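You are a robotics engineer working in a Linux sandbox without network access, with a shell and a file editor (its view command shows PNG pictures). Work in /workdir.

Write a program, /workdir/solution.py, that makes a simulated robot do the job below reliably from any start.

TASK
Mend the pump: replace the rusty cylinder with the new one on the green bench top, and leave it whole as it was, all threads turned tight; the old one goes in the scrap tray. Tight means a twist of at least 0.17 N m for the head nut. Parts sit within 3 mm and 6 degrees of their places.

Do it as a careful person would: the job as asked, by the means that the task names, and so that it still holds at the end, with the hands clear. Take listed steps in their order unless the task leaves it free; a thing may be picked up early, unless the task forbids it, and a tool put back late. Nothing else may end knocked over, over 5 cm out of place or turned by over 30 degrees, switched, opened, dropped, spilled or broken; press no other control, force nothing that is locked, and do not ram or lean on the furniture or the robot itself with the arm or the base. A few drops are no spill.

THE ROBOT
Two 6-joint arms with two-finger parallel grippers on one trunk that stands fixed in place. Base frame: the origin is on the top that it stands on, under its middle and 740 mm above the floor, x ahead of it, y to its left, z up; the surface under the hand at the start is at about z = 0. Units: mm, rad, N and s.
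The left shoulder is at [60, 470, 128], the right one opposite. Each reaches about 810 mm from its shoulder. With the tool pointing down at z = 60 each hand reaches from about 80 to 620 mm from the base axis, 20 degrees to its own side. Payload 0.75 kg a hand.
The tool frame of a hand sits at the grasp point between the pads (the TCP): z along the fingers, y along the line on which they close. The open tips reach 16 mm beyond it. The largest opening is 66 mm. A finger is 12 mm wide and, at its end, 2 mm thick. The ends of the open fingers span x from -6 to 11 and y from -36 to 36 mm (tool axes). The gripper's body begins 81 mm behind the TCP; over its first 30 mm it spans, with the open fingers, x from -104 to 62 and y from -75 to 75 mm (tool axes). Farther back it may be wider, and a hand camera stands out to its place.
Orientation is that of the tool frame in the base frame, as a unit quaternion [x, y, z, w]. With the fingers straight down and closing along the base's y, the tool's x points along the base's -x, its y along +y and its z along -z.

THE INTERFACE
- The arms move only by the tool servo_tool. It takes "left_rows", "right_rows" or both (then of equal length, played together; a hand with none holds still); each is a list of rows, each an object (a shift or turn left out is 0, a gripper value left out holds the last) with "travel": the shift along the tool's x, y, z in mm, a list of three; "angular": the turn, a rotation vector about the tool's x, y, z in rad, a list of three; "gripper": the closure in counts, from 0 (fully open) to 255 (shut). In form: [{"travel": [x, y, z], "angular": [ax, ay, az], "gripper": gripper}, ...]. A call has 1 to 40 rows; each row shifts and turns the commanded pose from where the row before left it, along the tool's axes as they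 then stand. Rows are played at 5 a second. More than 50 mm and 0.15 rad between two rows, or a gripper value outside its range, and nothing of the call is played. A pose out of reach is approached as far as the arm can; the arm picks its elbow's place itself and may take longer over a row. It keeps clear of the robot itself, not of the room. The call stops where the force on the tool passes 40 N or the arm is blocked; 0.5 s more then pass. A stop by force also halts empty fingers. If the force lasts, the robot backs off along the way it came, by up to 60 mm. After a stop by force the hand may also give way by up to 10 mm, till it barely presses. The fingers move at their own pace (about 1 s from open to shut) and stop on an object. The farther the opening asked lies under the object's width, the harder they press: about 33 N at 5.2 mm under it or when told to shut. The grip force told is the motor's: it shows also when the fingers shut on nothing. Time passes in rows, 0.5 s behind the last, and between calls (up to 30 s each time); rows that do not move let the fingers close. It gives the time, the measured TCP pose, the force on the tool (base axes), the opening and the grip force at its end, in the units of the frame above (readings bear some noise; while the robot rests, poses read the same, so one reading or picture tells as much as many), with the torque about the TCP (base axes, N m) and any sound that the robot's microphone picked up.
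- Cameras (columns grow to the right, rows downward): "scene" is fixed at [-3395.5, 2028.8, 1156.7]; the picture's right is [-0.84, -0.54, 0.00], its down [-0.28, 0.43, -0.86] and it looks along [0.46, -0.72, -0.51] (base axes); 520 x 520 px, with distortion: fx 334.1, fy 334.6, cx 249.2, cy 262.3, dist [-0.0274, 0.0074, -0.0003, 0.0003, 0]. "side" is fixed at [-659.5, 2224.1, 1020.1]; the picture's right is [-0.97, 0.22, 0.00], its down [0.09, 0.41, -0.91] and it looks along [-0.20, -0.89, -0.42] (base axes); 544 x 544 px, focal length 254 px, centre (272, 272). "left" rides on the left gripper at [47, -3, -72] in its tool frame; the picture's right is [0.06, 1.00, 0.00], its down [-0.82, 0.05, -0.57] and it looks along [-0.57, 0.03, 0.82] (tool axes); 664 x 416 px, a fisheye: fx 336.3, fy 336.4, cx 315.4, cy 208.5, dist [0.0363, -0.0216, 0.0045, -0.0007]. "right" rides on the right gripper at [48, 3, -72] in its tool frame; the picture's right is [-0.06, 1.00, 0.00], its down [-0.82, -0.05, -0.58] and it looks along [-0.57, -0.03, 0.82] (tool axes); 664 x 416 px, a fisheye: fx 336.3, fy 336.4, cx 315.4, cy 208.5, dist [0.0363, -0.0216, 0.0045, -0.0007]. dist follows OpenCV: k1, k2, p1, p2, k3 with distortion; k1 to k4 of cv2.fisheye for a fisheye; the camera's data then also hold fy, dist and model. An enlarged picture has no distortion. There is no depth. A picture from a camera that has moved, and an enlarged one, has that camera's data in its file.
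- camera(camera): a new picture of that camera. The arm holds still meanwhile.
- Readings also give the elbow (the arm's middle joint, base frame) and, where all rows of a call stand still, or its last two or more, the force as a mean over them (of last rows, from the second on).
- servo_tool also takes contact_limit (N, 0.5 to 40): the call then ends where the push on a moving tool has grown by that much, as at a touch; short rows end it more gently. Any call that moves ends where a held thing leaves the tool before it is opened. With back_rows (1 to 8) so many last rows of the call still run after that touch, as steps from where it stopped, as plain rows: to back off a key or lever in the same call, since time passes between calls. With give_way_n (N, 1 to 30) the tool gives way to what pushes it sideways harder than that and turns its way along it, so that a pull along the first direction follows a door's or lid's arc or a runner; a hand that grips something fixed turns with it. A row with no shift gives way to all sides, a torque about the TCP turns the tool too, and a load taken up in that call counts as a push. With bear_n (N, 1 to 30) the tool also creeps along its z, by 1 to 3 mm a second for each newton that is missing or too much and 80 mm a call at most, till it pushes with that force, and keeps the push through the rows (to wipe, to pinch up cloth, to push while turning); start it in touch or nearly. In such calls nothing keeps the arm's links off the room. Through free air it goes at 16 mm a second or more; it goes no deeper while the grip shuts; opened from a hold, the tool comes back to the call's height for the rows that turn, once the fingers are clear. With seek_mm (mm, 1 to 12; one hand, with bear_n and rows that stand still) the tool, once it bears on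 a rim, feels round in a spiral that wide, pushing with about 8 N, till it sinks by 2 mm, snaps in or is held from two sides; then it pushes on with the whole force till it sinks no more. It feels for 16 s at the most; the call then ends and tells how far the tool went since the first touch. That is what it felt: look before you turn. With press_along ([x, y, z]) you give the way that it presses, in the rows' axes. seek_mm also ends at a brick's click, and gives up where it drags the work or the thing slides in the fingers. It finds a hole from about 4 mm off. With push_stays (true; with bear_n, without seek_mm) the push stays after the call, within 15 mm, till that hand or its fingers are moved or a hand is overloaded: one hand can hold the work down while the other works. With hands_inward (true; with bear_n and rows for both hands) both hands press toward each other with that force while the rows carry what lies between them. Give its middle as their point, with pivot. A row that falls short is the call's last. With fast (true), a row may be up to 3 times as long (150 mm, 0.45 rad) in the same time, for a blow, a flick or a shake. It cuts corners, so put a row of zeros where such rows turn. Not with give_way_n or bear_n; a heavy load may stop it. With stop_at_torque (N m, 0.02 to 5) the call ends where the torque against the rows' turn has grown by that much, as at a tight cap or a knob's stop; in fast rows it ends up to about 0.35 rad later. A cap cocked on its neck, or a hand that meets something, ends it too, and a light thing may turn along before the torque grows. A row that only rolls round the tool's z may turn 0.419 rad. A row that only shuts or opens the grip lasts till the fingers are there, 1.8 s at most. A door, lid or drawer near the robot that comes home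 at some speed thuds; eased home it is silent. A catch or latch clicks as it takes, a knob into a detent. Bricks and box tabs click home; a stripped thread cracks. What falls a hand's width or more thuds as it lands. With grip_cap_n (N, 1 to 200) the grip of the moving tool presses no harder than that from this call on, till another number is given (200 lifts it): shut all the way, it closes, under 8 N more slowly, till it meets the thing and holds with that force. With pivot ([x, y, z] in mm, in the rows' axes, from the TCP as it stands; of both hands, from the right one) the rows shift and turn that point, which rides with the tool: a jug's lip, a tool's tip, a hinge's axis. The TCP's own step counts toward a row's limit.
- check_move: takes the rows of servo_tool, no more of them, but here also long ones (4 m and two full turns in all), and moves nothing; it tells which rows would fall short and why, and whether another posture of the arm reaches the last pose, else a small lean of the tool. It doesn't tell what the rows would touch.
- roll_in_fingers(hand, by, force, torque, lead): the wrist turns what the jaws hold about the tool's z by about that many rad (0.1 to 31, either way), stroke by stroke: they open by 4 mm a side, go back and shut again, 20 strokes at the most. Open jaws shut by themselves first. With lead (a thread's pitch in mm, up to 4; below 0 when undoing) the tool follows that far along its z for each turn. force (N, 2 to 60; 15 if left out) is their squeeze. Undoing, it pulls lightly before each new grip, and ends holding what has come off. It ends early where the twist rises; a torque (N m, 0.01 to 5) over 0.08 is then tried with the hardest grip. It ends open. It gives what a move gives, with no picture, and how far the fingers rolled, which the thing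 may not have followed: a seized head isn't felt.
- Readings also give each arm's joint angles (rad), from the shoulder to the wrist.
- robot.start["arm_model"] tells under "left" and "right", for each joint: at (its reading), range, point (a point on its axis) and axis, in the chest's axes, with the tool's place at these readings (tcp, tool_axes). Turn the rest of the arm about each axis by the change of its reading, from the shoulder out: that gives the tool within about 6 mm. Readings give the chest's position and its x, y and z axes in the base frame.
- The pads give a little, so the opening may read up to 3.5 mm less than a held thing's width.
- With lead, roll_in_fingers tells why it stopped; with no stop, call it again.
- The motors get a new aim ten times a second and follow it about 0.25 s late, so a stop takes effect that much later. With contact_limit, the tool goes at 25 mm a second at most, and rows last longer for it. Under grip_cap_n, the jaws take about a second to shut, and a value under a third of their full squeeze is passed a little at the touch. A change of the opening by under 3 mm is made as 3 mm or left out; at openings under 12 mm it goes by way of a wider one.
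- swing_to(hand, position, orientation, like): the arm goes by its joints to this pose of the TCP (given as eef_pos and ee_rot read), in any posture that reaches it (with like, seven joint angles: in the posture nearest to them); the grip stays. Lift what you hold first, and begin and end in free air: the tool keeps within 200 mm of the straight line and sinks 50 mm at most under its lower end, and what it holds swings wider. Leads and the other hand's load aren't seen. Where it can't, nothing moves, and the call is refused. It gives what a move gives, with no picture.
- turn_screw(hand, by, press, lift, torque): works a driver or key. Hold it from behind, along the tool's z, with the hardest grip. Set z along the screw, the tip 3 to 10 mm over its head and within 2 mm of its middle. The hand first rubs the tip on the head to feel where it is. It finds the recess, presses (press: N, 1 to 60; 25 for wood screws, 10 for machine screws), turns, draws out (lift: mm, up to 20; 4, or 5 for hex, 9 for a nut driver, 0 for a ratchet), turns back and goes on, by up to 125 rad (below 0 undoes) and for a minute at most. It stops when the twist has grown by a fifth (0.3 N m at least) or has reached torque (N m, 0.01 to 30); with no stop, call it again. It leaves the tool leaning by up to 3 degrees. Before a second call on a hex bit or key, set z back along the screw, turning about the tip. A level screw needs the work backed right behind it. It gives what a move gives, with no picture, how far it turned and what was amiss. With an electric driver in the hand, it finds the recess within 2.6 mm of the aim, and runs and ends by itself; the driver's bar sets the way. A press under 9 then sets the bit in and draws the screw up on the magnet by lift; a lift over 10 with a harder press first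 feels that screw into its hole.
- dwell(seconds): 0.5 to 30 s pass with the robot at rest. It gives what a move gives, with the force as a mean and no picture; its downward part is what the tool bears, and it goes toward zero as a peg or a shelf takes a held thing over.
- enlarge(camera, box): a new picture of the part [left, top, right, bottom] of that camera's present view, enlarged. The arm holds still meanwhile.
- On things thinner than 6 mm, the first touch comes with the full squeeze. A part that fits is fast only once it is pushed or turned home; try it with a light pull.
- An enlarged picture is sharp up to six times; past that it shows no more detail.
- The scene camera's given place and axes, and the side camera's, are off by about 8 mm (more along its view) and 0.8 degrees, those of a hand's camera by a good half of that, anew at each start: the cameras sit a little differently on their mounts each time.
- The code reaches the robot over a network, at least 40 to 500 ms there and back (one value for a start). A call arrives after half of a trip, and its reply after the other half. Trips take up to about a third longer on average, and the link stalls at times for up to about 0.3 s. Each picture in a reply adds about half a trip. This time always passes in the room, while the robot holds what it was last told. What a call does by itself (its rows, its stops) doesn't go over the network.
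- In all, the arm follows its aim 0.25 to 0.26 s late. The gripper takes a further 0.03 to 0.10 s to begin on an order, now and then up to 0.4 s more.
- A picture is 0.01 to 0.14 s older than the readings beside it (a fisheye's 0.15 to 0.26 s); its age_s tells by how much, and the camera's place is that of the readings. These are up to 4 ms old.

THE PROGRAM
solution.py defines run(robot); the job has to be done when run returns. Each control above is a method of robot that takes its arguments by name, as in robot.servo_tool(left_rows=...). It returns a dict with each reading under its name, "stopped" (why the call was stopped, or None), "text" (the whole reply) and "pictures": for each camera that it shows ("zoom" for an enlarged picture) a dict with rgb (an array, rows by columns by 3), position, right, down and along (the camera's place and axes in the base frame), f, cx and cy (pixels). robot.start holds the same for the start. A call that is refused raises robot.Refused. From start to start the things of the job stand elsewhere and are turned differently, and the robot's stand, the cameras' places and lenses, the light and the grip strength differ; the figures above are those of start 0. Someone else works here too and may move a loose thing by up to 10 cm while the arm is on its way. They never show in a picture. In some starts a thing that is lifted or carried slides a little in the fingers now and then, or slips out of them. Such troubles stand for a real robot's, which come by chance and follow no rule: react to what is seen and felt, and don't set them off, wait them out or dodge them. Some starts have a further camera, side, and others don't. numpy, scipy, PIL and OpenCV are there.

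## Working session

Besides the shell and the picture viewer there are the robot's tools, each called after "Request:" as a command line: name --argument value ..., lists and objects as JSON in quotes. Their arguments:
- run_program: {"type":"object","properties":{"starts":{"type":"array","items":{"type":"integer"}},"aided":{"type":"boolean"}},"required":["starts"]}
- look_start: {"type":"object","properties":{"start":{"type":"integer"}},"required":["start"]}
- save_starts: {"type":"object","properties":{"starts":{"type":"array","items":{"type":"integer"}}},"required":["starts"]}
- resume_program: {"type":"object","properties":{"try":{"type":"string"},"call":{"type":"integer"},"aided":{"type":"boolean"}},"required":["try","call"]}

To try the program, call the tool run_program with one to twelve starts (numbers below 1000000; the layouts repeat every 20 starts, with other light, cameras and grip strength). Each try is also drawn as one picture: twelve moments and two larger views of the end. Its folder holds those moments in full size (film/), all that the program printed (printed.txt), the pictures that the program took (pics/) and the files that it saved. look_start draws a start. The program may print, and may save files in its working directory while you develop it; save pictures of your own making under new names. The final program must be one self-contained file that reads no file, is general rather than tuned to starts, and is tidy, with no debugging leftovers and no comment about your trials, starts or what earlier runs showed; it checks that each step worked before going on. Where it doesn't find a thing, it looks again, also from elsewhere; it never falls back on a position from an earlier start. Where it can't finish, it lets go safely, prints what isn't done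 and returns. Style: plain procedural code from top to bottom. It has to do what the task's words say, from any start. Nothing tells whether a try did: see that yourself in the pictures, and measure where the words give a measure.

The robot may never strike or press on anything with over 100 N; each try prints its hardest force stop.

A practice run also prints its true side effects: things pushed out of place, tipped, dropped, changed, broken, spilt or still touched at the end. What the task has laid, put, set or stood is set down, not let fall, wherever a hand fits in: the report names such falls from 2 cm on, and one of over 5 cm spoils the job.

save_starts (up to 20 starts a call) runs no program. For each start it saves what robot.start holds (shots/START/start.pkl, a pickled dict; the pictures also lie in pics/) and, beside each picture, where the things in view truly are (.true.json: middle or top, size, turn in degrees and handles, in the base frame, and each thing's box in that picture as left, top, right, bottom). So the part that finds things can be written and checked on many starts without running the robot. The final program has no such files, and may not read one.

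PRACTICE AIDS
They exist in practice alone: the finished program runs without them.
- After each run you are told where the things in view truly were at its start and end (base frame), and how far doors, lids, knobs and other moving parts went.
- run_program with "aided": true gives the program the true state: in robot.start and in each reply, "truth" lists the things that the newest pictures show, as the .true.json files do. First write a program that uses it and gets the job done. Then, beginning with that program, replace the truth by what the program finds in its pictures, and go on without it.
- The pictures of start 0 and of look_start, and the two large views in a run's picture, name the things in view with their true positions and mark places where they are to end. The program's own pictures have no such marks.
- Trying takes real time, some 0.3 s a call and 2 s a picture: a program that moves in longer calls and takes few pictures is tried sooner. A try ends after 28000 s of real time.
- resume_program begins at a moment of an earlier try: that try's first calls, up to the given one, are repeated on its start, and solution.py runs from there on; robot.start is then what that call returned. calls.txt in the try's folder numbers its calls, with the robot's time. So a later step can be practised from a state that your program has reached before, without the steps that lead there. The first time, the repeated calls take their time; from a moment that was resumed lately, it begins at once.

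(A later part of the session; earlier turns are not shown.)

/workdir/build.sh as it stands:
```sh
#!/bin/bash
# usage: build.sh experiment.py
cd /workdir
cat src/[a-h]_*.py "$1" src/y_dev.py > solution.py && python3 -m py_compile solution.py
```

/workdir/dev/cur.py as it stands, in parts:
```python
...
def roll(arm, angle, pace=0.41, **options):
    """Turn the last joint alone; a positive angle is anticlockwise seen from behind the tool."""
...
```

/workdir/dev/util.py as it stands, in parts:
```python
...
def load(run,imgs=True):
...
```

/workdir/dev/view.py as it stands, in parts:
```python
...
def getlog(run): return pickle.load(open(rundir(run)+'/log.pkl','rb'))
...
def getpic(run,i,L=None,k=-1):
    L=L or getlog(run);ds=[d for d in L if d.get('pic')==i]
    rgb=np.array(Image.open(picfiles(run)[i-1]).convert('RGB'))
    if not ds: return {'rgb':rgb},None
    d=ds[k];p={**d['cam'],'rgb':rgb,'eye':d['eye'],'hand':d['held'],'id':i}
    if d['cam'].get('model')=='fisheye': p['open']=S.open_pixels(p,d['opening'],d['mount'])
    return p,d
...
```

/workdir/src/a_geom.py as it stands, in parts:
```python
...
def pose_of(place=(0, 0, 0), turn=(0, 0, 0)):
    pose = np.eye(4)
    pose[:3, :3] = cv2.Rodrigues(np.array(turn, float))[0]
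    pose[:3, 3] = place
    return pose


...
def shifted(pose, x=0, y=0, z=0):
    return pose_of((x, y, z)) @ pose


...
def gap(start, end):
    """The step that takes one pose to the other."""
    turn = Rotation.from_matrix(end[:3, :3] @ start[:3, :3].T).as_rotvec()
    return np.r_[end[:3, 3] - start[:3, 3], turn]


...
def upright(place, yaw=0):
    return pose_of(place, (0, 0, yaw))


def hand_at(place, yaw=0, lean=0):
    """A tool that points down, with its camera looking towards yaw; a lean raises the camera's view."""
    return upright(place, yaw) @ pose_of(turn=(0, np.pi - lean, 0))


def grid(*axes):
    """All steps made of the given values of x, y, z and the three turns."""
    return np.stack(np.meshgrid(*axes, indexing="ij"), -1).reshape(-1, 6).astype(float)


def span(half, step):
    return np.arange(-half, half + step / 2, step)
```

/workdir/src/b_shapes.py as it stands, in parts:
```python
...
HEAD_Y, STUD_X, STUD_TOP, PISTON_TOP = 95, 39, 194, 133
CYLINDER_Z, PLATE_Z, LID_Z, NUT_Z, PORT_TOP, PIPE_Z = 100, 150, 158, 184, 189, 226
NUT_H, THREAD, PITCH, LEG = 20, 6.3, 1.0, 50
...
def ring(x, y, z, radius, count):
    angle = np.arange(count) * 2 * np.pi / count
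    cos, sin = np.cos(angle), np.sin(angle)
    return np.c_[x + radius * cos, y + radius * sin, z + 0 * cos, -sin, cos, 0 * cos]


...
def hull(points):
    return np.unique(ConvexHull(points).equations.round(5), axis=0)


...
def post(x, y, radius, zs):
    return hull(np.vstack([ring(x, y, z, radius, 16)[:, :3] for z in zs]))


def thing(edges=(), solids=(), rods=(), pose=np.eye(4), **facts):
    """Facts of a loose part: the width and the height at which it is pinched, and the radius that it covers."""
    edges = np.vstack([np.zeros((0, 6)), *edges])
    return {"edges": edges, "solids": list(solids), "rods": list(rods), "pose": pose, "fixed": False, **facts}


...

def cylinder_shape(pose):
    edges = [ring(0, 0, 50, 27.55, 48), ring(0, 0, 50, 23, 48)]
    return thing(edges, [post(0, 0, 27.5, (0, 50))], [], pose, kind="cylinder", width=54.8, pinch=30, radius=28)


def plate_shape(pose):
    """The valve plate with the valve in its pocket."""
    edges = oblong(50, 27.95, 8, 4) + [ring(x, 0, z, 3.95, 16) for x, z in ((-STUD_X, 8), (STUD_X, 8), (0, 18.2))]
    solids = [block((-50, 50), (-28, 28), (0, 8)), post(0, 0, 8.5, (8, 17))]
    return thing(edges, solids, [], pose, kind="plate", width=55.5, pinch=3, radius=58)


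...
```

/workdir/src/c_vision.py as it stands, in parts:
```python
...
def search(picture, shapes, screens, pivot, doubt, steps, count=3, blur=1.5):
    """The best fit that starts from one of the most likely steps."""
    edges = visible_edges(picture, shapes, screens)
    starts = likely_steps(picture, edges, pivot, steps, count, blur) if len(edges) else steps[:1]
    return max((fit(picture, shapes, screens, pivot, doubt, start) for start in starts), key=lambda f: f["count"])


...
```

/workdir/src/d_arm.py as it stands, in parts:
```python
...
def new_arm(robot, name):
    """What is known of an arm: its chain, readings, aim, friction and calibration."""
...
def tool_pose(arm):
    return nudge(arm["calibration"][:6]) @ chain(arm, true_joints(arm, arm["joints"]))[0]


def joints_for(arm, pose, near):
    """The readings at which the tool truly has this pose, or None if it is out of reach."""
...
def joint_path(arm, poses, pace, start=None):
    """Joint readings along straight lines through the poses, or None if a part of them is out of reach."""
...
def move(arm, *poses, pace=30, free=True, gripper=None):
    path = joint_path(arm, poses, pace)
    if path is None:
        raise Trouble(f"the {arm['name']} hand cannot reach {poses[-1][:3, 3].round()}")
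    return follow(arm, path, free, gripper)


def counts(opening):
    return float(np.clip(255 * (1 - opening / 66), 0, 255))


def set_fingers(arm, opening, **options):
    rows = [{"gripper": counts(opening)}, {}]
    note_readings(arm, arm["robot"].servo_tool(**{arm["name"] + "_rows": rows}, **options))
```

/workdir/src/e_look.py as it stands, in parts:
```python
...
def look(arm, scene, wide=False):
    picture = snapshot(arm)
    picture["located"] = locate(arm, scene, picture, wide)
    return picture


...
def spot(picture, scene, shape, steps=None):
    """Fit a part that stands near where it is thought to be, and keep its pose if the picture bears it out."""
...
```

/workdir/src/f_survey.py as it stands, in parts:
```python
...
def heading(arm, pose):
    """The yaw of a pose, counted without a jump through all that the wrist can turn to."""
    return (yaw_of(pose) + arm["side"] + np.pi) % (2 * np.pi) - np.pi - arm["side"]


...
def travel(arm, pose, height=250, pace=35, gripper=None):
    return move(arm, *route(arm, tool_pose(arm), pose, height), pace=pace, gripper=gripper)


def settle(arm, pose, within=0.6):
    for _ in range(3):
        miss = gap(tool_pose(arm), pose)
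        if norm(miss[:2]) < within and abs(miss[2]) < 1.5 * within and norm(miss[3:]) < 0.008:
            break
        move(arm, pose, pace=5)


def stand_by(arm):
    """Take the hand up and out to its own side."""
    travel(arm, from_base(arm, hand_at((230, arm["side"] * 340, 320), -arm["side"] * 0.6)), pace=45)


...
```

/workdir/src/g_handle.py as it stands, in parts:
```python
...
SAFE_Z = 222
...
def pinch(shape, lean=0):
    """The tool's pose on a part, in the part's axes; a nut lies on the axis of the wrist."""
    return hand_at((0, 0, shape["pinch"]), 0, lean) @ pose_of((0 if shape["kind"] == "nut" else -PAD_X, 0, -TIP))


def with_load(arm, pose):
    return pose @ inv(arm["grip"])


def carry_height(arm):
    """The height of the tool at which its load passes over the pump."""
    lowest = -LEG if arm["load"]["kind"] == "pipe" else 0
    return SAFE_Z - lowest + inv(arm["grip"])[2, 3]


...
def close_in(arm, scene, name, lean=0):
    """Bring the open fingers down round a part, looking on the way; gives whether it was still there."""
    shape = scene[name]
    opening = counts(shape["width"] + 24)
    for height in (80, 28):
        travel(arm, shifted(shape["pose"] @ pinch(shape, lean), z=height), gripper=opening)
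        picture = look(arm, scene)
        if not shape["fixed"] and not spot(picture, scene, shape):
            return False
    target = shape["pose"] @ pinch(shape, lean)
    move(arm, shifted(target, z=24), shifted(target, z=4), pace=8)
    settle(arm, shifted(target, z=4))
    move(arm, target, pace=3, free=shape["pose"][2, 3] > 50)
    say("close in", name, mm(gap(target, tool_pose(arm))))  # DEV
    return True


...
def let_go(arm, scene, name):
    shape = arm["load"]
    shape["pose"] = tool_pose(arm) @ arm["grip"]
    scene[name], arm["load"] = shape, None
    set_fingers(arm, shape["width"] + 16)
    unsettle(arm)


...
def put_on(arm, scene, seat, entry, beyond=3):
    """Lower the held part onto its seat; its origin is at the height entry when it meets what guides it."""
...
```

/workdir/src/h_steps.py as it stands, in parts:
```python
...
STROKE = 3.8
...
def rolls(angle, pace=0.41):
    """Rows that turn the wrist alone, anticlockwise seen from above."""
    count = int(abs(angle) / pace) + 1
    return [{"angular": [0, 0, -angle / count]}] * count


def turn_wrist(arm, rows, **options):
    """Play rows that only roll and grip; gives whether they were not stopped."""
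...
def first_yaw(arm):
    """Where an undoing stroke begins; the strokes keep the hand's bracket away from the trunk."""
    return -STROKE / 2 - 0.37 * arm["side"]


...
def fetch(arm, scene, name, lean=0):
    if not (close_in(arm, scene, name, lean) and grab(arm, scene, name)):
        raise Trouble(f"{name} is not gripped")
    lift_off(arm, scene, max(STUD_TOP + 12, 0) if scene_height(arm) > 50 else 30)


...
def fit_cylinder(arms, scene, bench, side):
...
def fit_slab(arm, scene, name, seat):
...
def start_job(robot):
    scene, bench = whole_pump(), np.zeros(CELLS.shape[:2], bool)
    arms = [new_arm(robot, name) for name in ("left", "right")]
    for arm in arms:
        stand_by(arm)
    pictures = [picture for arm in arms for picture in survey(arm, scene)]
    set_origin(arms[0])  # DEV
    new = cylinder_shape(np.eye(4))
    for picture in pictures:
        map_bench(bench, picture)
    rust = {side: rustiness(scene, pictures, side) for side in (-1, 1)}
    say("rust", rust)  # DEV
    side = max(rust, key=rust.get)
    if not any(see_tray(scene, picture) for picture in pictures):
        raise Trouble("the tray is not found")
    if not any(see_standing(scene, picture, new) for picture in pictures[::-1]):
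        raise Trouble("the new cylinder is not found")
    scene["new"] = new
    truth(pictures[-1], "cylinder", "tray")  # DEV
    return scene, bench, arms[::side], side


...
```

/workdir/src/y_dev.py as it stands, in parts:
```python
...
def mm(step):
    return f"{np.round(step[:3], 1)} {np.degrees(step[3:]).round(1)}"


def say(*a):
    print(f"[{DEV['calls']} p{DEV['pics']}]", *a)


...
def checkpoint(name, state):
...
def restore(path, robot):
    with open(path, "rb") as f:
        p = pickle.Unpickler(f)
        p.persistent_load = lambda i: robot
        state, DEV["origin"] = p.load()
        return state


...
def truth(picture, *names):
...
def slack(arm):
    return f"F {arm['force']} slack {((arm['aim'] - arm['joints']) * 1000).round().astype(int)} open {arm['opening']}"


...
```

View /workdir/v/a.png

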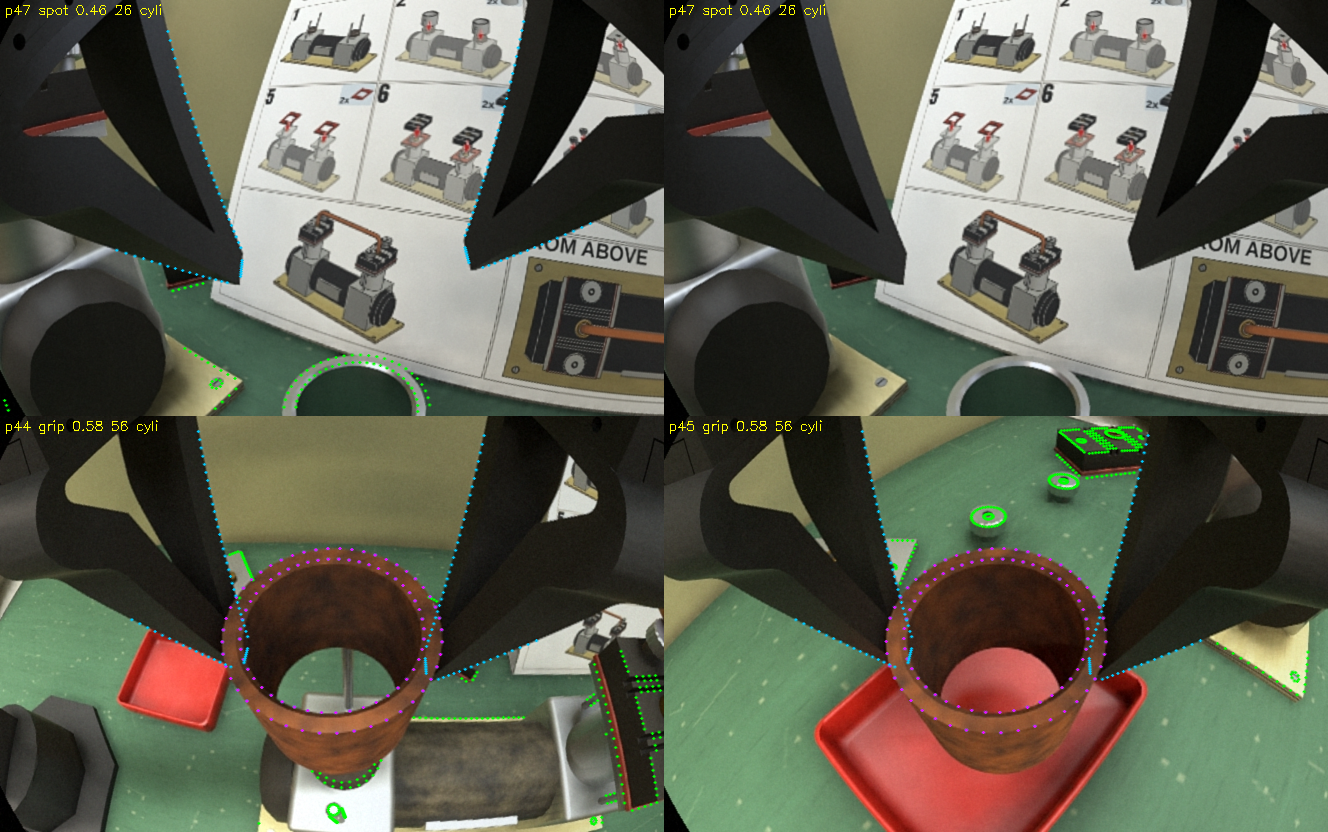

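```bash
cd /workdir && cat > dev/r1.py <<'EOF'
import sys,pickle,json,glob; sys.path.insert(0,'/workdir')
import numpy as np, solution as S
np.set_printoptions(suppress=True,precision=1,linewidth=200)
class R: pass
r=R(); r.start=pickle.load(open('shots/1/start.pkl','rb'))
arm=S.new_arm(r,'right')
sh=arm['points'][0]; print(sh, arm['range'].round(2).tolist())
for z in (30,60,150,200,240,270,300,330):
    row=[]
    for lean in (0,0.15,0.25,0.4,0.6,0.8):
        j=arm['joints']; best=0
        j=S.joint_path(arm,[S.hand_at((sh[0]+100,sh[1]+300,z),np.pi/2-0.3,lean)],40)[-1]
        for d in range(320,900,5):
            j=S.joints_for(arm,S.hand_at((sh[0]+d*np.sin(.3),sh[1]+d*np.cos(.3),z),np.pi/2-0.3,lean),j)
            if j is None: break
            best=d
        row.append(best)
    print(z,row)
for s in range(20):
    T={}
    for f in glob.glob(f'shots/{s}/pics/*.true.json'):
        t=json.load(open(f)); t=t.get('things',t) if isinstance(t,dict) else t
        for x in t:
            c=x.get('centre') or x.get('middle')
            if c is None: continue
            if x['name']=='cylinder' and c[2]>60: continue
            T[x['name']]=np.round(c[:2]).astype(int).tolist()
    print(s,{k:v for k,v in T.items() if k in('cylinder','rusty cylinder','scrap tray') or 'leaf' in k or 'sheet' in k})
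EOF
python3 dev/r1.py
```

```text
[  60.1 -470.    80. ] [[-3.05, 3.05], [-1.82, 1.22], [0.03, 3.11], [-3.05, 3.05], [-1.83, 2.2], [-3.05, 3.05]]
30 [595, 625, 645, 675, 710, 740]
60 [590, 620, 640, 670, 710, 740]
150 [560, 590, 615, 645, 685, 725]
200 [540, 570, 590, 625, 670, 710]
240 [515, 550, 570, 605, 650, 690]
270 [500, 530, 550, 585, 635, 675]
300 [475, 505, 530, 565, 615, 660]
330 [445, 485, 505, 540, 590, 640]
0 {'cylinder': [357, 84], 'rusty cylinder': [175, 75], 'leaflet': [387, -242], 'scrap tray': [317, 217]}
1 {'cylinder': [179, -219], 'rusty cylinder': [125, 125], 'leaflet': [339, -265], 'scrap tray': [213, 317]}
2 {'cylinder': [114, -326], 'rusty cylinder': [175, 25], 'leaflet': [369, -326]}
3 {'cylinder': [186, -297], 'rusty cylinder': [125, 75], 'leaflet': [342, -219]}
4 {'cylinder': [164, -298], 'rusty cylinder': [125, 75], 'leaflet': [321, -326], 'scrap tray': [111, 282]}
5 {'cylinder': [91, -277], 'rusty cylinder': [125, 125], 'leaflet': [316, -221], 'scrap tray': [273, 291]}
6 {'cylinder': [211, -227], 'rusty cylinder': [175, 125], 'leaflet': [370, -303], 'scrap tray': [355, 140]}
7 {'cylinder': [120, -334], 'rusty cylinder': [125, 75], 'leaflet': [324, -361], 'scrap tray': [178, 286]}
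8 {'cylinder': [206, -213], 'rusty cylinder': [175, 125], 'scrap tray': [300, 250], 'leaflet': [400, -229]}
9 {'cylinder': [30, -242], 'rusty cylinder': [175, 125], 'scrap tray': [291, 281], 'leaflet': [377, -193]}
10 {'cylinder': [96, -288], 'rusty cylinder': [125, 75], 'leaflet': [349, -303]}
11 {'cylinder': [153, -361], 'rusty cylinder': [125, 25], 'leaflet': [330, -401]}
12 {'cylinder': [128, -305], 'rusty cylinder': [175, 125], 'leaflet': [371, -169]}
13 {'cylinder': [54, -264], 'rusty cylinder': [175, 25], 'leaflet': [375, -423]}
14 {'cylinder': [70, -255], 'rusty cylinder': [125, 125], 'scrap tray': [283, 216], 'leaflet': [330, -208]}
15 {'cylinder': [119, -272], 'rusty cylinder': [125, 75], 'leaflet': [317, -307]}
16 {'cylinder': [297, 107], 'rusty cylinder': [175, 25], 'scrap tray': [179, 213]}
17 {'cylinder': [296, 55], 'rusty cylinder': [175, 125], 'leaflet': [355, -233], 'scrap tray': [244, 294]}
18 {'cylinder': [57, -299], 'rusty cylinder': [175, 25], 'leaflet': [352, -308]}
19 {'cylinder': [87, -299], 'rusty cylinder': [175, 125], 'leaflet': [356, -256], 'scrap tray': [295, 299]}
```

```bash
cd /workdir && python3 - <<'EOF'
import re
p='src/b_shapes.py'; s=open(p).read()
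s=s.replace('''def cylinder_shape(pose):
    edges = [ring(0, 0, 50, 27.55, 48), ring(0, 0, 50, 23, 48)]''','''def cylinder_shape(pose, bore=22.45):
    edges = [ring(0, 0, 50, 27.55, 48), ring(0, 0, 50, bore, 48)]''')
open(p,'w').write(s)
p='src/h_steps.py'; s=open(p).read()
s=s.replace('new = cylinder_shape(np.eye(4))','new = cylinder_shape(np.eye(4), bore=23.2)')
open(p,'w').write(s)
p='src/g_handle.py'; s=open(p).read()
s=s.replace('''        travel(arm, shifted(shape["pose"] @ pinch(shape, lean), z=height), gripper=opening)''','''        travel(arm, backed(shape["pose"] @ pinch(shape, lean), height), gripper=opening)''')
s=s.replace('''    move(arm, shifted(target, z=24), shifted(target, z=4), pace=8)
    settle(arm, shifted(target, z=4))''','''    move(arm, backed(target, 24), backed(target, 4), pace=8)
    settle(arm, backed(target, 4))''')
s=s.replace('''def with_load(arm, pose):''','''def backed(tool, distance):
    return tool @ pose_of((0, 0, -distance))


def with_load(arm, pose):''')
open(p,'w').write(s)
EOF
cat > dev/e9.py <<'EOF'
def main(robot):
    state = scene, bench, arms, side = restore("/workdir/runs/012_start1/ck_bare.pkl", robot)
    for arm in arms:
        arm["robot"] = robot
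    scene["new"] = cylinder_shape(scene["new"]["pose"], 23.2)
    stand_by(arms[1])
    fit_cylinder(arms, scene, bench, side)
    checkpoint("cyl", state)
    fit_slab(arms[0], scene, ("plate", side), upright((0, side * HEAD_Y, PLATE_Z)))
    checkpoint("plate", state)
    fit_slab(arms[0], scene, ("lid", side), upright((0, side * HEAD_Y, LID_Z)))
    checkpoint("lid", state)
EOF
./build.sh dev/e9.py
```

```text
(no output)
```

Request:
resume_program --try "runs/012_start1" --call 185 --aided true

```text
start 1: the program ran to its end; ended at 590 s after 98 calls; force stops 0; side effects: none; picture: runs/013_start1/film.png
truly, at the start (base frame, mm): cylinder middle [179.0, -219.0, 25.0], turned 48.0 degrees; valve plate middle [125.0, 125.0, 154.0], turned -90.0 degrees; head gasket middle [125.0, 125.0, 160.0], turned -90.0 degrees; head cover middle [125.0, 125.0, 176.0], turned -90.0 degrees; head cover middle [125.0, -65.0, 175.0], turned -90.0 degrees; head nut middle [164.0, 125.0, 194.0], turned -90.0 degrees; rusty cylinder middle [125.0, 125.0, 125.0], turned -90.0 degrees; pump scrap top [213.0, 317.0, 4.0], turned -95.0 degrees; leaflet middle [339.0, -265.0, 133.0], turned -90.0 degrees; scrap tray middle [213.0, 317.0, 13.0], turned -95.0 degrees
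truly, at the end (base frame, mm): cylinder middle [125.0, 125.0, 125.0], turned 51.0 degrees; valve plate middle [125.0, 125.0, 154.0], turned -90.0 degrees; head gasket middle [125.0, 124.0, 160.0], turned -90.0 degrees; head cover middle [125.0, 124.0, 176.0], turned -90.0 degrees; cylinder middle [125.0, -65.0, 125.0], turned -90.0 degrees; valve plate middle [125.0, -65.0, 154.0], turned -90.0 degrees; head gasket middle [125.0, -65.0, 160.0], turned -90.0 degrees; head cover middle [125.0, -65.0, 175.0], turned -90.0 degrees; copper pipe middle [126.0, -66.0, 189.0], turned -180.0 degrees; head nut middle [300.0, 206.0, 10.0], turned 133.0 degrees; head nut middle [86.0, -65.0, 194.0], turned -90.0 degrees; head nut middle [164.0, -65.0, 194.0], turned -90.0 degrees; rusty cylinder middle [207.0, 313.0, 29.0], turned -147.0 degrees; pump scrap top [213.0, 317.0, 4.0], turned -95.0 degrees; leaflet middle [339.0, -265.0, 133.0], turned -90.0 degrees; scrap tray middle [213.0, 317.0, 13.0], turned -95.0 degrees
 [235.4 264.5  -0.3]
[52 p14] close in ('plate', 1) [ 0.5 -0.1 -1. ] [ 0.  -0.   0.2]
[53 p14] grab ('plate', 1) 55.5 [ 0.2 -0.5  0. ] [-0.1 -0.1 -0.3]
[56 p15]    grip left 0.93 101 plate [0.  0.1 0.5] [-0.3 -0.2  0.1] at [235.2 263.4  29.3] 0.7
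[56 p15]    truth valve plate [235 263  33] 121/0; outlet valve [235 263  40] 121/0
[59 p16]    grip left 0.88 96 plate [ 0.1 -0.  -0.1] [ 0.2 -0.1  0. ] at [ -1.3  94.5 213.8] 0.1
[61 p17]    grip left 0.86 94 plate [ 0. -0. -0.] [0. 0. 0.] at [ -0.5  94.9 198.6] 0.2
[63 p17]   above [-0.2  0.3  0.3] [0.1 0.1 0.1]
[64 p17]    press [ 1.   0.8 -0.5] [ 0.1 -0.1 -0.1] F [ 0.   2.6 -2.4] slack [ 2  2  0  2 -2  3] open 55.5
[65 p18]    grip left 0.85 93 plate [-0.  0. -0.] [-0. -0. -0.] at [  1.1  95.8 189.5] 0.2
[65 p18]    truth valve plate [  1  95 193] -90/0; outlet valve [  1  95 200] -90/0
[66 p18]    press [ 0.2 -0.6 -1.8] [0.1 0.1 0.1] F [-0.8  1.5 -1.2] slack [ 1 -3  7 -1 -7 -1] open 55.5
[66 p18] seated plate -1.8
[70 p19]    spot left 0.91 92 plate [-0.1  0.   2. ] [ 0.  -0.1 -0.1] at [ -0.   94.8 150.2]
[70 p19]    truth valve plate [  0  95 154] -90/0; outlet valve [  0  94 161] -89/0
[70 p19] CHECKPOINT plate
[72 p20]    spot left 0.85 153 lid [ 0.4  1.4 -1.3] [ 0.   0.  -0.1] at [160.5  -5.   -1.7]
[74 p21]    spot left 0.92 169 lid [-0.1  0.1 -0.2] [0.2 0.1 0. ] at [160.4  -4.9  -1.9]
[79 p21] close in ('lid', 1) [-0.4 -0.5  1.4] [0.  0.  0.2]
[80 p21] grab ('lid', 1) 57.7 [-0.1  0.2 -0.5] [ 0. -0.  0.]
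[83 p22]    grip left 0.95 172 lid [-0.1  0.1 -0.2] [-0.1 -0.2 -0.1] at [158.2  -2.3  21. ] 1.7
[83 p22]    truth head gasket [158  -3  24] -33/1; head cover [159  -3  40] -33/1
[86 p23]    grip left 0.91 165 lid [-0.  -0.1  0. ] [-0. -0.  0.] at [ -0.7  95.8 214.5] 0.3
[88 p24]    grip left 0.93 168 lid [-0.  0.  0.] [-0. -0.  0.] at [  0.7  95.5 198.9] 0.1
[91 p24]   above [ 0.5  0.5 -0.9] [ 0.2  0.  -0.1]
[92 p24]    press [0.5 0.3 0.2] [-0.2 -0.1 -0.1] F [-0.8 -0.6 -3.9] slack [ 1  3  1  0 -1  2] open 57.7
[93 p25]    grip left 0.93 169 lid [ 0. -0. -0.] [ 0.  0. -0.] at [  0.5  95.3 190.2] 0.2
[93 p25]    truth head gasket [  0  94 192] -90/0; head cover [  0  94 207] -90/0
[94 p25]    press [ 0.4 -0.2 -0.5] [-0.3  0.  -0.2] F [ 0.4 -1.2 -2.5] slack [ 2  3  4 -2 -4  5] open 57.7
[94 p25] seated lid -0.5
[98 p26]    spot left 0.90 155 lid [-0.3 -0.5  0.3] [ 0.  -0.1  0.1] at [  0.1  94.2 157.8]
[98 p26]    truth head gasket [  0  94 160] -90/0; head cover [  0  94 176] -90/0
[98 p26] CHECKPOINT lid
```

```bash
cd /workdir && head -42 runs/013_start1/printed.txt | cut -c1-200; python3 dev/view.py 013 a.png 3 0.75 1-9
```

```text
[1 p0]   option right 0.6 35 30
[4 p1]    spot right 0.59 57 cylinder [-1.1  0.1 -1. ] [-0.  0.  0.] at [  52.9 -249.4    1.2]
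[6 p2]    spot right 0.58 56 cylinder [-0.2 -0.9 -0.8] [-0.  0. -0.] at [  52.7 -250.3    0.4]
[10 p2] close in new [ 0.7 -1.2 -1.1] [-0.4 -0.2  0.1]
[11 p2] grab new 54.4 [0.2 0.2 0.2] [ 0.2  0.  -0.2]
[14 p3]    grip right 0.55 53 cylinder [-1.  -0.1  1.7] [ 0.2 -0.2 -0.1] at [  55.1 -253.4   27.8] 0.5
[14 p3]    truth cylinder [  55 -252   53] 48/0; rusty cylinder [ 82 283  29] -147/0
[16 p4]    grip right 0.52 50 cylinder [0. 0. 0.] [0. 0. 0.] at [ -3.5  21.7 217. ] 0.7
[18 p5]    grip right 0.55 53 cylinder [-0.7 -0.2  3.5] [ 0.   1.2 -0. ] at [  1.5  23.  158.9] 1.8
[21 p6]    locate right 0.55 36 [0. 0. 0.] [0. 0. 0.]
[21 p6]    grip right 0.57 55 cylinder [ 0.4  0.1 -0.5] [-0.1  0.2  0. ] at [ -0.4  95.5 142.6] 0.5
[23 p7]    grip right 0.58 55 cylinder [ 0.1 -0.  -0.1] [ 0.   0.1 -0. ] at [  0.5  94.5 129.4] 0.5
[25 p7]   above [-0.3 -0.2  0.2] [-0.2 -0.1 -0.2]
[26 p7]    press [0.2 0.8 1.2] [ 0.3  0.2 -0.3] F [-2.  14.2  1.5] slack [ 1 -1 10 -2 -4 -3] open 54.4
[27 p8]    grip right 0.61 58 cylinder [-0.1 -0.1  0.2] [ 0. -0. -0.] at [  1.   96.3 128. ] 0.6
[27 p8]    truth cylinder [ -1  95 154] 52/1; rusty cylinder [ 82 283  29] -147/0
[29 p9]    grip right 0.56 54 cylinder [ 0.1  0.1 -0.1] [-0. -0.  0.] at [  1.   94.4 151.6] 0.3
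[31 p10]    locate right 0.63 41 [0. 0. 0.] [0. 0. 0.]
[31 p10]    grip right 0.53 51 cylinder [0. 0. 0.] [0. 0. 0.] at [  0.6  94.3 136.1] 0.2
[34 p10]   above [ 0.7 -0.2  2.1] [0.1 0.  0.1]
[35 p10]    press [0.7 0.4 1.5] [ 0.3  0.1 -0.2] F [ 0.1  5.4 -2.6] slack [ 1  1  6 -1 -2 -1] open 54.4
[36 p11]    grip right 0.65 60 cylinder [-0.   0.   0.1] [-0.1  0.   0.1] at [  0.7  95.7 127.5] 0.4
[36 p11]    truth cylinder [ -2  94 153] 52/1; rusty cylinder [ 82 283  29] -147/0
[37 p11]    press [1.8 0.3 1.9] [ 0.7 -0.1 -0.3] F [ 1.  -3.9 -5.2] slack [ 1  7  0  5  2 -6] open 54.4
[37 p11] seated cylinder 2.0
[41 p12]    spot right 0.48 26 cylinder [0. 0. 0.] [0. 0. 0.] at [  2.   95.8 102.6]
[41 p12]    truth cylinder [  0  95 125] 51/0; rusty cylinder [ 82 283  29] -147/0
[43 p12] CHECKPOINT cyl
[45 p13]    spot left 0.95 105 plate [-0.4  0.2 -0.4] [-0.1  0.1  0.1] at [235.2 264.6  -0.4]
[47 p14]    spot left 0.99 111 plate [ 0.2 -0.1  0.2] [-0.1  0.1 -0.2] at [235.4 264.5  -0.3]
[52 p14] close in ('plate', 1) [ 0.5 -0.1 -1. ] [ 0.  -0.   0.2]
[53 p14] grab ('plate', 1) 55.5 [ 0.2 -0.5  0. ] [-0.1 -0.1 -0.3]
[56 p15]    grip left 0.93 101 plate [0.  0.1 0.5] [-0.3 -0.2  0.1] at [235.2 263.4  29.3] 0.7
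[56 p15]    truth valve plate [235 263  33] 121/0; outlet valve [235 263  40] 121/0
[59 p16]    grip left 0.88 96 plate [ 0.1 -0.  -0.1] [ 0.2 -0.1  0. ] at [ -1.3  94.5 213.8] 0.1
[61 p17]    grip left 0.86 94 plate [ 0. -0. -0.] [0. 0. 0.] at [ -0.5  94.9 198.6] 0.2
[63 p17]   above [-0.2  0.3  0.3] [0.1 0.1 0.1]
[64 p17]    press [ 1.   0.8 -0.5] [ 0.1 -0.1 -0.1] F [ 0.   2.6 -2.4] slack [ 2  2  0  2 -2  3] open 55.5
[65 p18]    grip left 0.85 93 plate [-0.  0. -0.] [-0. -0. -0.] at [  1.1  95.8 189.5] 0.2
[65 p18]    truth valve plate [  1  95 193] -90/0; outlet valve [  1  95 200] -90/0
[66 p18]    press [ 0.2 -0.6 -1.8] [0.1 0.1 0.1] F [-0.8  1.5 -1.2] slack [ 1 -3  7 -1 -7 -1] open 55.5
[66 p18] seated plate -1.8
```

View /workdir/v/a.png

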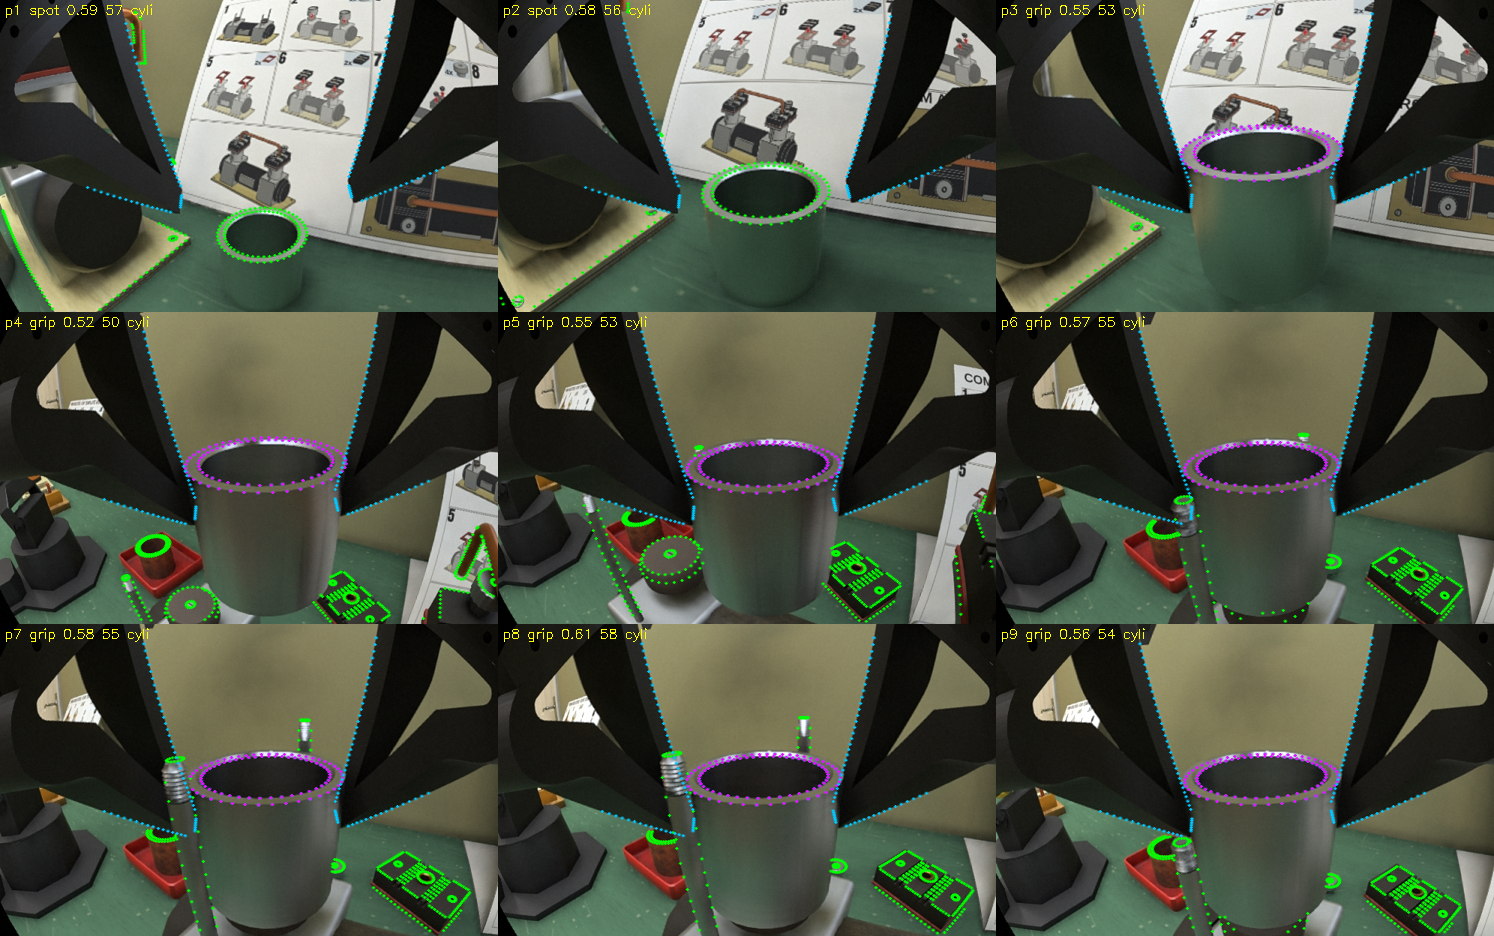

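```bash
cd /workdir && python3 dev/view.py 013 a.png 2 3 box=185,150,435,280 3 3:raw 7 7:raw
```

```text
(no output)
```

View /workdir/v/a.png

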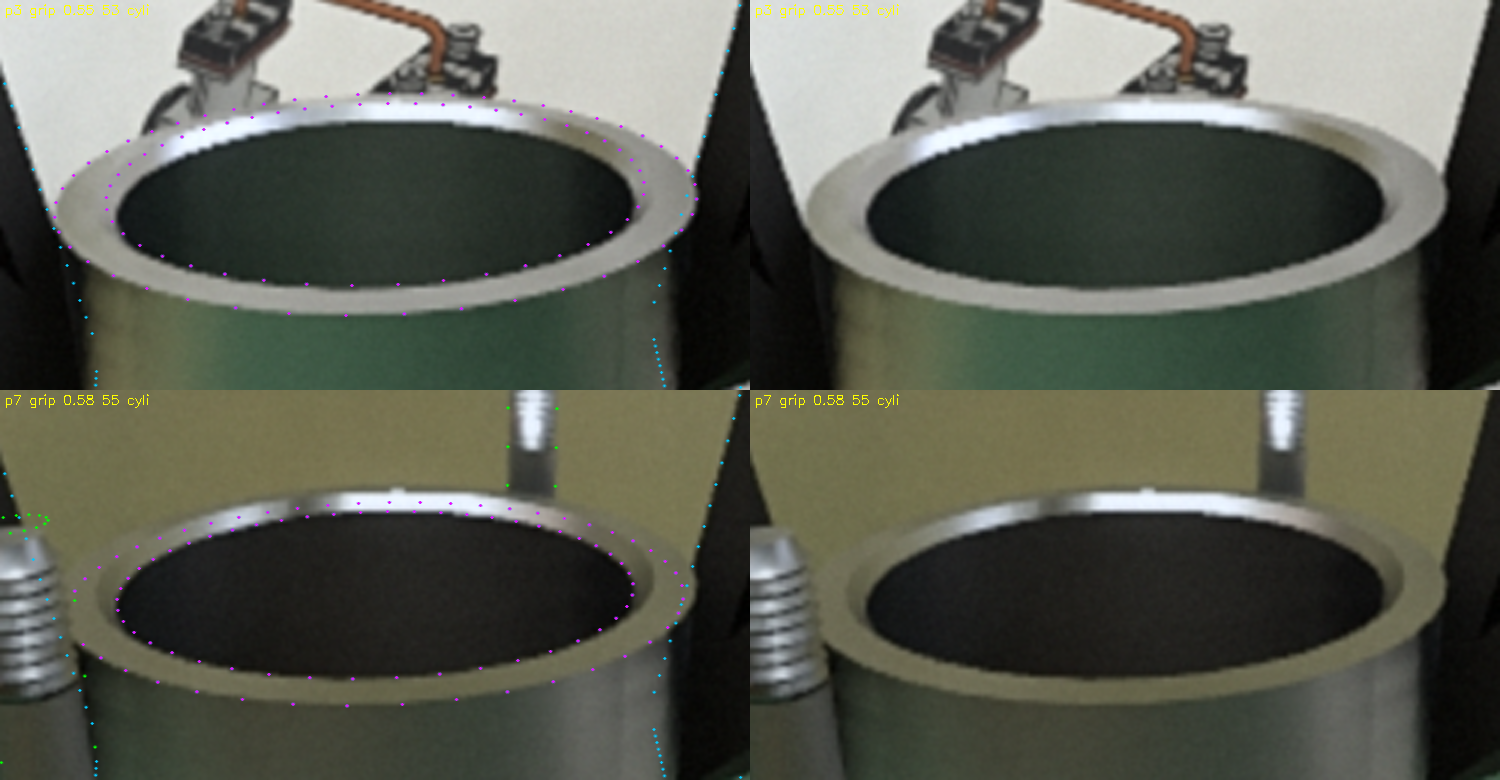

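```bash
cd /workdir && python3 - <<'EOF'
p='src/b_shapes.py'; s=open(p).read()
a=s.index('def cylinder_shape'); b=s.index('def plate_shape')
s=s[:a]+'''def cylinder_shape(pose, chamfer=0):
    edges = [ring(0, 0, 50, 27.55, 48), ring(0, 0, 50 - chamfer, 22.45, 48)]
    solids = [post(0, 0, 27.5, (0, 49.9 - chamfer))]
    if chamfer:
        edges.append(ring(0, 0, 50, 22.45 + chamfer, 24))
        wall = np.stack([ring(0, 0, z, radius, 12)[:, :3] for z in (45, 50.2) for radius in (24.2, 27.5)], 1)
        solids += [hull(np.vstack(pair)) for pair in zip(wall, np.roll(wall, 1, 0))]
    return thing(edges, solids, [], pose, kind="cylinder", width=54.7, pinch=30, radius=28)


'''+s[b:]
open(p,'w').write(s)
p='src/h_steps.py'; s=open(p).read()
s=s.replace('bore=23.2','chamfer=1.5')
open(p,'w').write(s)
EOF
./build.sh dev/empty.py; cat > dev/c1.py <<'EOF'
from view import *
from meas import *
L=getlog('013')
for i in range(1,13):
    p,d=getpic('013',i,L)
    old=(d['extra'] or [d['scene'].get('new') or d['scene']['cylinder',1]])[0]
    out=[]
    for ch in (1.2,1.5,1.8):
        sh=S.cylinder_shape(old['pose'],ch)
        scr=[v for v in d['scene'].values() if not(v.get('kind')=='cylinder' and np.allclose(v['pose'],old['pose']))]+[d['held'][0],sh]
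        f=S.search(p,[sh],scr,sh['pose']@S.pose_of((0,0,30)),[3,3,3,.02,.02,.02],S.grid(S.span(5,1),S.span(5,1),S.span(4,1),0,0,0),5)
        out.append(f"{f['share']:.2f} {f['count']} {S.mm(S.gap(sh['pose'],f['motion']@sh['pose']))}")
    print(i,' | '.join(out))
EOF
cd dev && python3 c1.py
```

```text
1 0.88 105 [ 0.8  0.6 -1. ] [-0.  0. -0.] | 0.91 106 [ 1.   0.7 -1. ] [-0.1 -0.  -0. ] | 0.89 101 [ 1.2  0.8 -1.1] [-0.  -0.2 -0. ]
2 0.79 90 [ 0.9  0.7 -0.8] [-0.2 -0.   0. ] | 0.92 104 [ 1.1  0.8 -0.8] [-0.2 -0.1  0. ] | 0.92 99 [ 1.3  0.9 -0.7] [-0.1 -0.3  0. ]
3 0.75 81 [-0.3 -0.2 -0.2] [-0.2  0.4 -0. ] | 0.89 94 [-0.2 -0.1 -0. ] [-0.1  0.2 -0. ] | 0.82 86 [-0.2 -0.   0. ] [-0.   0.1 -0. ]
4 0.59 64 [-0.5 -0.4 -0.2] [-0.5  0.6 -0. ] | 0.74 78 [-0.3 -0.2  0. ] [-0.2  0.2 -0. ] | 0.72 76 [-0.2 -0.1  0.2] [-0.1  0.1 -0. ]
5 0.60 65 [-2.8 -1.7  2.3] [ 0.3 -0.4  0. ] | 0.78 82 [-2.5 -1.5  2.5] [ 0.5 -0.8  0. ] | 0.75 77 [-2.5 -1.4  2.7] [ 0.6 -0.9  0. ]
6 0.58 62 [-2.2 -1.4  2. ] [ 0.3 -0.6  0. ] | 0.78 82 [-2.  -1.2  2.3] [ 0.5 -1.   0. ] | 0.73 75 [-1.9 -1.1  2.4] [ 0.6 -1.1  0. ]
7 0.58 60 [-2.1 -1.3  2. ] [ 0.4 -0.7  0. ] | 0.81 81 [-1.8 -1.1  2.3] [ 0.6 -1.   0. ] | 0.79 77 [-1.8 -1.   2.4] [ 0.7 -1.1  0. ]
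8 0.61 65 [-2.3 -1.4  2. ] [ 0.4 -0.6 -0. ] | 0.82 84 [-2.  -1.2  2.3] [ 0.6 -1.  -0. ] | 0.78 76 [-2.  -1.1  2.4] [ 0.7 -1.1 -0. ]
9 0.61 66 [-2.3 -1.4  2. ] [ 0.4 -0.5 -0. ] | 0.78 82 [-1.9 -1.2  2.2] [ 0.6 -1.  -0. ] | 0.74 76 [-1.8 -1.1  2.4] [ 0.6 -1.1 -0. ]
10 0.59 64 [-2.3 -1.3  2. ] [ 0.4 -0.6 -0. ] | 0.81 85 [-1.9 -1.2  2.3] [ 0.6 -1.  -0. ] | 0.75 77 [-1.8 -1.   2.4] [ 0.7 -1.1 -0. ]
11 0.58 60 [-2.2 -1.4  2. ] [ 0.3 -0.7 -0. ] | 0.83 84 [-1.9 -1.2  2.3] [ 0.5 -1.1 -0. ] | 0.78 76 [-1.9 -1.1  2.4] [ 0.6 -1.1 -0. ]
12 0.78 52 [-0.7  0.4 -1.2] [ 0.1 -0.7 -0. ] | 0.93 65 [-0.7  0.4 -1.3] [-0.3 -0.2 -0. ] | 0.96 65 [-0.6  0.5 -1.6] [-0.5  0.2  0. ]
```

```bash
cd /workdir && cat > dev/e10.py <<'EOF'
def torque(arm):
    return arm["reply"][arm["name"] + "_ft_torque"][2]

def nut_truth(arm):
    t = arm["reply"].get("truth") or []
    return [(x["centre"], x["yaw"]) for x in t if x["name"] == "head nut" and x["centre"][2] > 150 and x["centre"][1] > 100]

def main(robot):
    state = scene, bench, arms, side = restore("/workdir/runs/013_start1/ck_lid.pkl", robot)
    arm = arms[0]
    for kind in ("lid", "plate"):
        scene[kind, side]["fixed"] = True
    name = ("nut", side, -1)
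    fetch(arm, scene, name)
    nut = arm["load"]
    seat = upright((-STUD_X, side * HEAD_Y, NUT_Z + THREAD), -np.pi / 2)
    travel(arm, with_load(arm, shifted(seat, z=SAFE_Z - seat[2, 3])), carry_height(arm), pace=20)
    put_on(arm, scene, seat, STUD_TOP, 1.5)
    checkpoint("nuton", state)
    move(arm, upright(seat[:3, 3] - (0, 0, 1), first_yaw(arm) + STROKE) @ pinch(nut), pace=20, free=False)
    ajar = counts(nut["width"] + 10)
    turn_wrist(arm, [*rolls(-STROKE), {}])
    let_go(arm, scene, name)
    set_fingers(arm, nut["width"] + 10)
    for k in range(8):
        move(arm, upright(seat[:3, 3] - (0, 0, 0.6 * k + 0.6), first_yaw(arm) + STROKE / 2) @ pinch(nut), pace=20)
        pic = look(arm, scene)
        spot(pic, scene, nut)
        truth(pic, "nut")
        turn_wrist(arm, rolls(STROKE / 2))
        turn_wrist(arm, [{"gripper": 255}, *rolls(-STROKE), {}, {"gripper": ajar}], stop_at_torque=0.2)
        say("stroke", k, torque(arm), slack(arm))
    for k in range(3):
        move(arm, upright(seat[:3, 3] - (0, 0, 6), first_yaw(arm) + STROKE / 2) @ pinch(nut), pace=20)
        pic = look(arm, scene)
        spot(pic, scene, nut)
        truth(pic, "nut")
        turn_wrist(arm, rolls(STROKE / 2))
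        set_fingers(arm, 0)
        checkpoint(f"stroke{k}", state)
        for n in range(38):
            turn_wrist(arm, [*rolls(-0.1), {}])
            say("turn", k, n, round(arm["joints"][5], 3), torque(arm), slack(arm))
            if abs(torque(arm)) > 0.9:
                return
        set_fingers(arm, nut["width"] + 10)
EOF
./build.sh dev/e10.py
```

```text
(no output)
```

Request:
resume_program --try "runs/013_start1" --call 283 --aided true

```text
start 1: the program ran to its end; ended at 625 s after 22 calls; force stops 0; side effects: pump nut0 is still touched; picture: runs/014_start1/film.png
truly, at the start (base frame, mm): cylinder middle [179.0, -219.0, 25.0], turned 48.0 degrees; valve plate middle [125.0, 125.0, 154.0], turned -90.0 degrees; head gasket middle [125.0, 125.0, 160.0], turned -90.0 degrees; head cover middle [125.0, 125.0, 176.0], turned -90.0 degrees; head cover middle [125.0, -65.0, 175.0], turned -90.0 degrees; head nut middle [164.0, 125.0, 194.0], turned -90.0 degrees; rusty cylinder middle [125.0, 125.0, 125.0], turned -90.0 degrees; pump scrap top [213.0, 317.0, 4.0], turned -95.0 degrees; leaflet middle [339.0, -265.0, 133.0], turned -90.0 degrees; scrap tray middle [213.0, 317.0, 13.0], turned -95.0 degrees
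truly, at the end (base frame, mm): cylinder middle [125.0, 125.0, 125.0], turned 51.0 degrees; valve plate middle [125.0, 125.0, 154.0], turned -90.0 degrees; head gasket middle [125.0, 124.0, 160.0], turned -90.0 degrees; head cover middle [125.0, 124.0, 176.0], turned -90.0 degrees; cylinder middle [125.0, -65.0, 125.0], turned -90.0 degrees; valve plate middle [125.0, -65.0, 154.0], turned -90.0 degrees; head gasket middle [125.0, -65.0, 160.0], turned -90.0 degrees; head cover middle [125.0, -65.0, 175.0], turned -90.0 degrees; copper pipe middle [126.0, -66.0, 189.0], turned -180.0 degrees; head nut middle [86.0, 125.0, 200.0], turned 124.0 degrees; head nut middle [300.0, 206.0, 10.0], turned 133.0 degrees; head nut middle [86.0, -65.0, 194.0], turned -90.0 degrees; head nut middle [164.0, -65.0, 194.0], turned -90.0 degrees; rusty cylinder middle [207.0, 313.0, 29.0], turned -147.0 degrees; pump scrap top [213.0, 317.0, 4.0], turned -95.0 degrees; leaflet middle [339.0, -265.0, 133.0], turned -90.0 degrees
[2 p1]    spot left 0.95 53 nut [-1.2  0.8 -0.7] [-0.  0.  0.] at [158.3  99.7  -2.5]
[4 p2]    spot left 0.91 51 nut [0.8 0.  0.3] [ 0. -0. -0.] at [159.1  99.8  -2.2]
[7 p2] close in ('nut', 1, -1) [-0.3 -0.1 -0.8] [0.  0.1 0.3]
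[8 p2] grab ('nut', 1, -1) 22.9 [0. 0. 0.] [0. 0. 0.]
[11 p3]    grip left 0.68 38 nut [ 0.3  0.2 -0.1] [-0.   0.3 -0. ] at [158.7  99.8  29.9] 0.1
[11 p3]    truth head nut [158 100  42] 179/0; head nut [175 176  10] 133/0
[14 p4]    grip left 0.77 43 nut [ 0.2 -0.1 -0.3] [ 0.   0.2 -0. ] at [-39.5  95.3 213.4] 0.9
[16 p5]    grip left 0.75 42 nut [-0.1 -0.   0.1] [ 0.   0.1 -0. ] at [-39.   95.2 199. ] 0.1
[19 p5]   above [-0.   0.2  0.5] [-0.1  0.  -0.2]
[20 p5]    press [-0.4  0.1 -2.7] [ 0.3  0.2 -0.2] F [-0.3 -0.9 -5. ] slack [ 0 -4 -1 -3 -1  3] open 22.9
[21 p6]    grip left 0.71 40 nut [-0.4 -0.   0.2] [ 0.1  0.  -0. ] at [-39.1  94.3 188.7] 0.2
[21 p6]    truth head nut [-39  95 200] 124/0; head nut [175 176  10] 133/0
[22 p6]    press [ 0.3 -0.4 -1.2] [-0.4  0.  -0.2] F [ 0.7 -2.7  0.1] slack [ 1  3 -3 -1  6  4] open 22.9
[22 p6] seated nut -1.2
[22 p6] CHECKPOINT nuton
Traceback (most recent call last):
  File "solution.py", line 1380, in run
    main(Spy(robot))
    ~~~~^^^^^^^^^^^^
  File "solution.py", line 1260, in main
    move(arm, upright(seat[:3, 3] - (0, 0, 1), first_yaw(arm) + STROKE) @ pinch(nut), pace=20, free=False)
    ~~~~^^^^^^^^^^^^^^^^^^^^^^^^^^^^^^^^^^^^^^^^^^^^^^^^^^^^^^^^^^^^^^^^^^^^^^^^^^^^^^^^^^^^^^^^^^^^^^^^^^
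  File "solution.py", line 583, in move
    raise Trouble(f"the {arm['name']} hand cannot reach {poses[-1][:3, 3].round()}")
<run_path>.Trouble: the left hand cannot reach [-39.  95. 210.]
```

```bash
cd /workdir && cat > dev/e10.py <<'EOF'
def torque(arm):
    return arm["reply"][arm["name"] + "_ft_torque"][2]

def main(robot):
    state = scene, bench, arms, side = restore("/workdir/runs/014_start1/ck_nuton.pkl", robot)
    arm = arms[0]
    name = ("nut", side, -1)
    nut = arm["load"]
    seat = upright((-STUD_X, side * HEAD_Y, NUT_Z + THREAD), -np.pi / 2)
    ajar = counts(nut["width"] + 10)
    turn_wrist(arm, [*rolls(first_yaw(arm) - heading(arm, tool_pose(arm))), {}])
    let_go(arm, scene, name)
    set_fingers(arm, nut["width"] + 10)
    for k in range(11):
        move(arm, upright(seat[:3, 3] - (0, 0, 0.6 * k + 0.6), -np.pi / 2) @ pinch(nut), pace=20)
        pic = look(arm, scene)
        spot(pic, scene, nut)
        truth(pic, "nut")
        turn_wrist(arm, rolls(first_yaw(arm) + STROKE + np.pi / 2))
        if k < 9:
            turn_wrist(arm, [{"gripper": 255}, *rolls(-STROKE), {}, {"gripper": ajar}], stop_at_torque=0.2)
            say("stroke", k, torque(arm), slack(arm))
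            continue
        set_fingers(arm, 0)
        checkpoint(f"stroke{k}", state)
        for n in range(38):
            turn_wrist(arm, [*rolls(-0.1), {}])
            say("turn", k, n, round(arm["joints"][5], 3), torque(arm), slack(arm))
            if abs(torque(arm)) > 0.9:
                return
        set_fingers(arm, nut["width"] + 10)
EOF
./build.sh dev/e10.py
```

```text
(no output)
```

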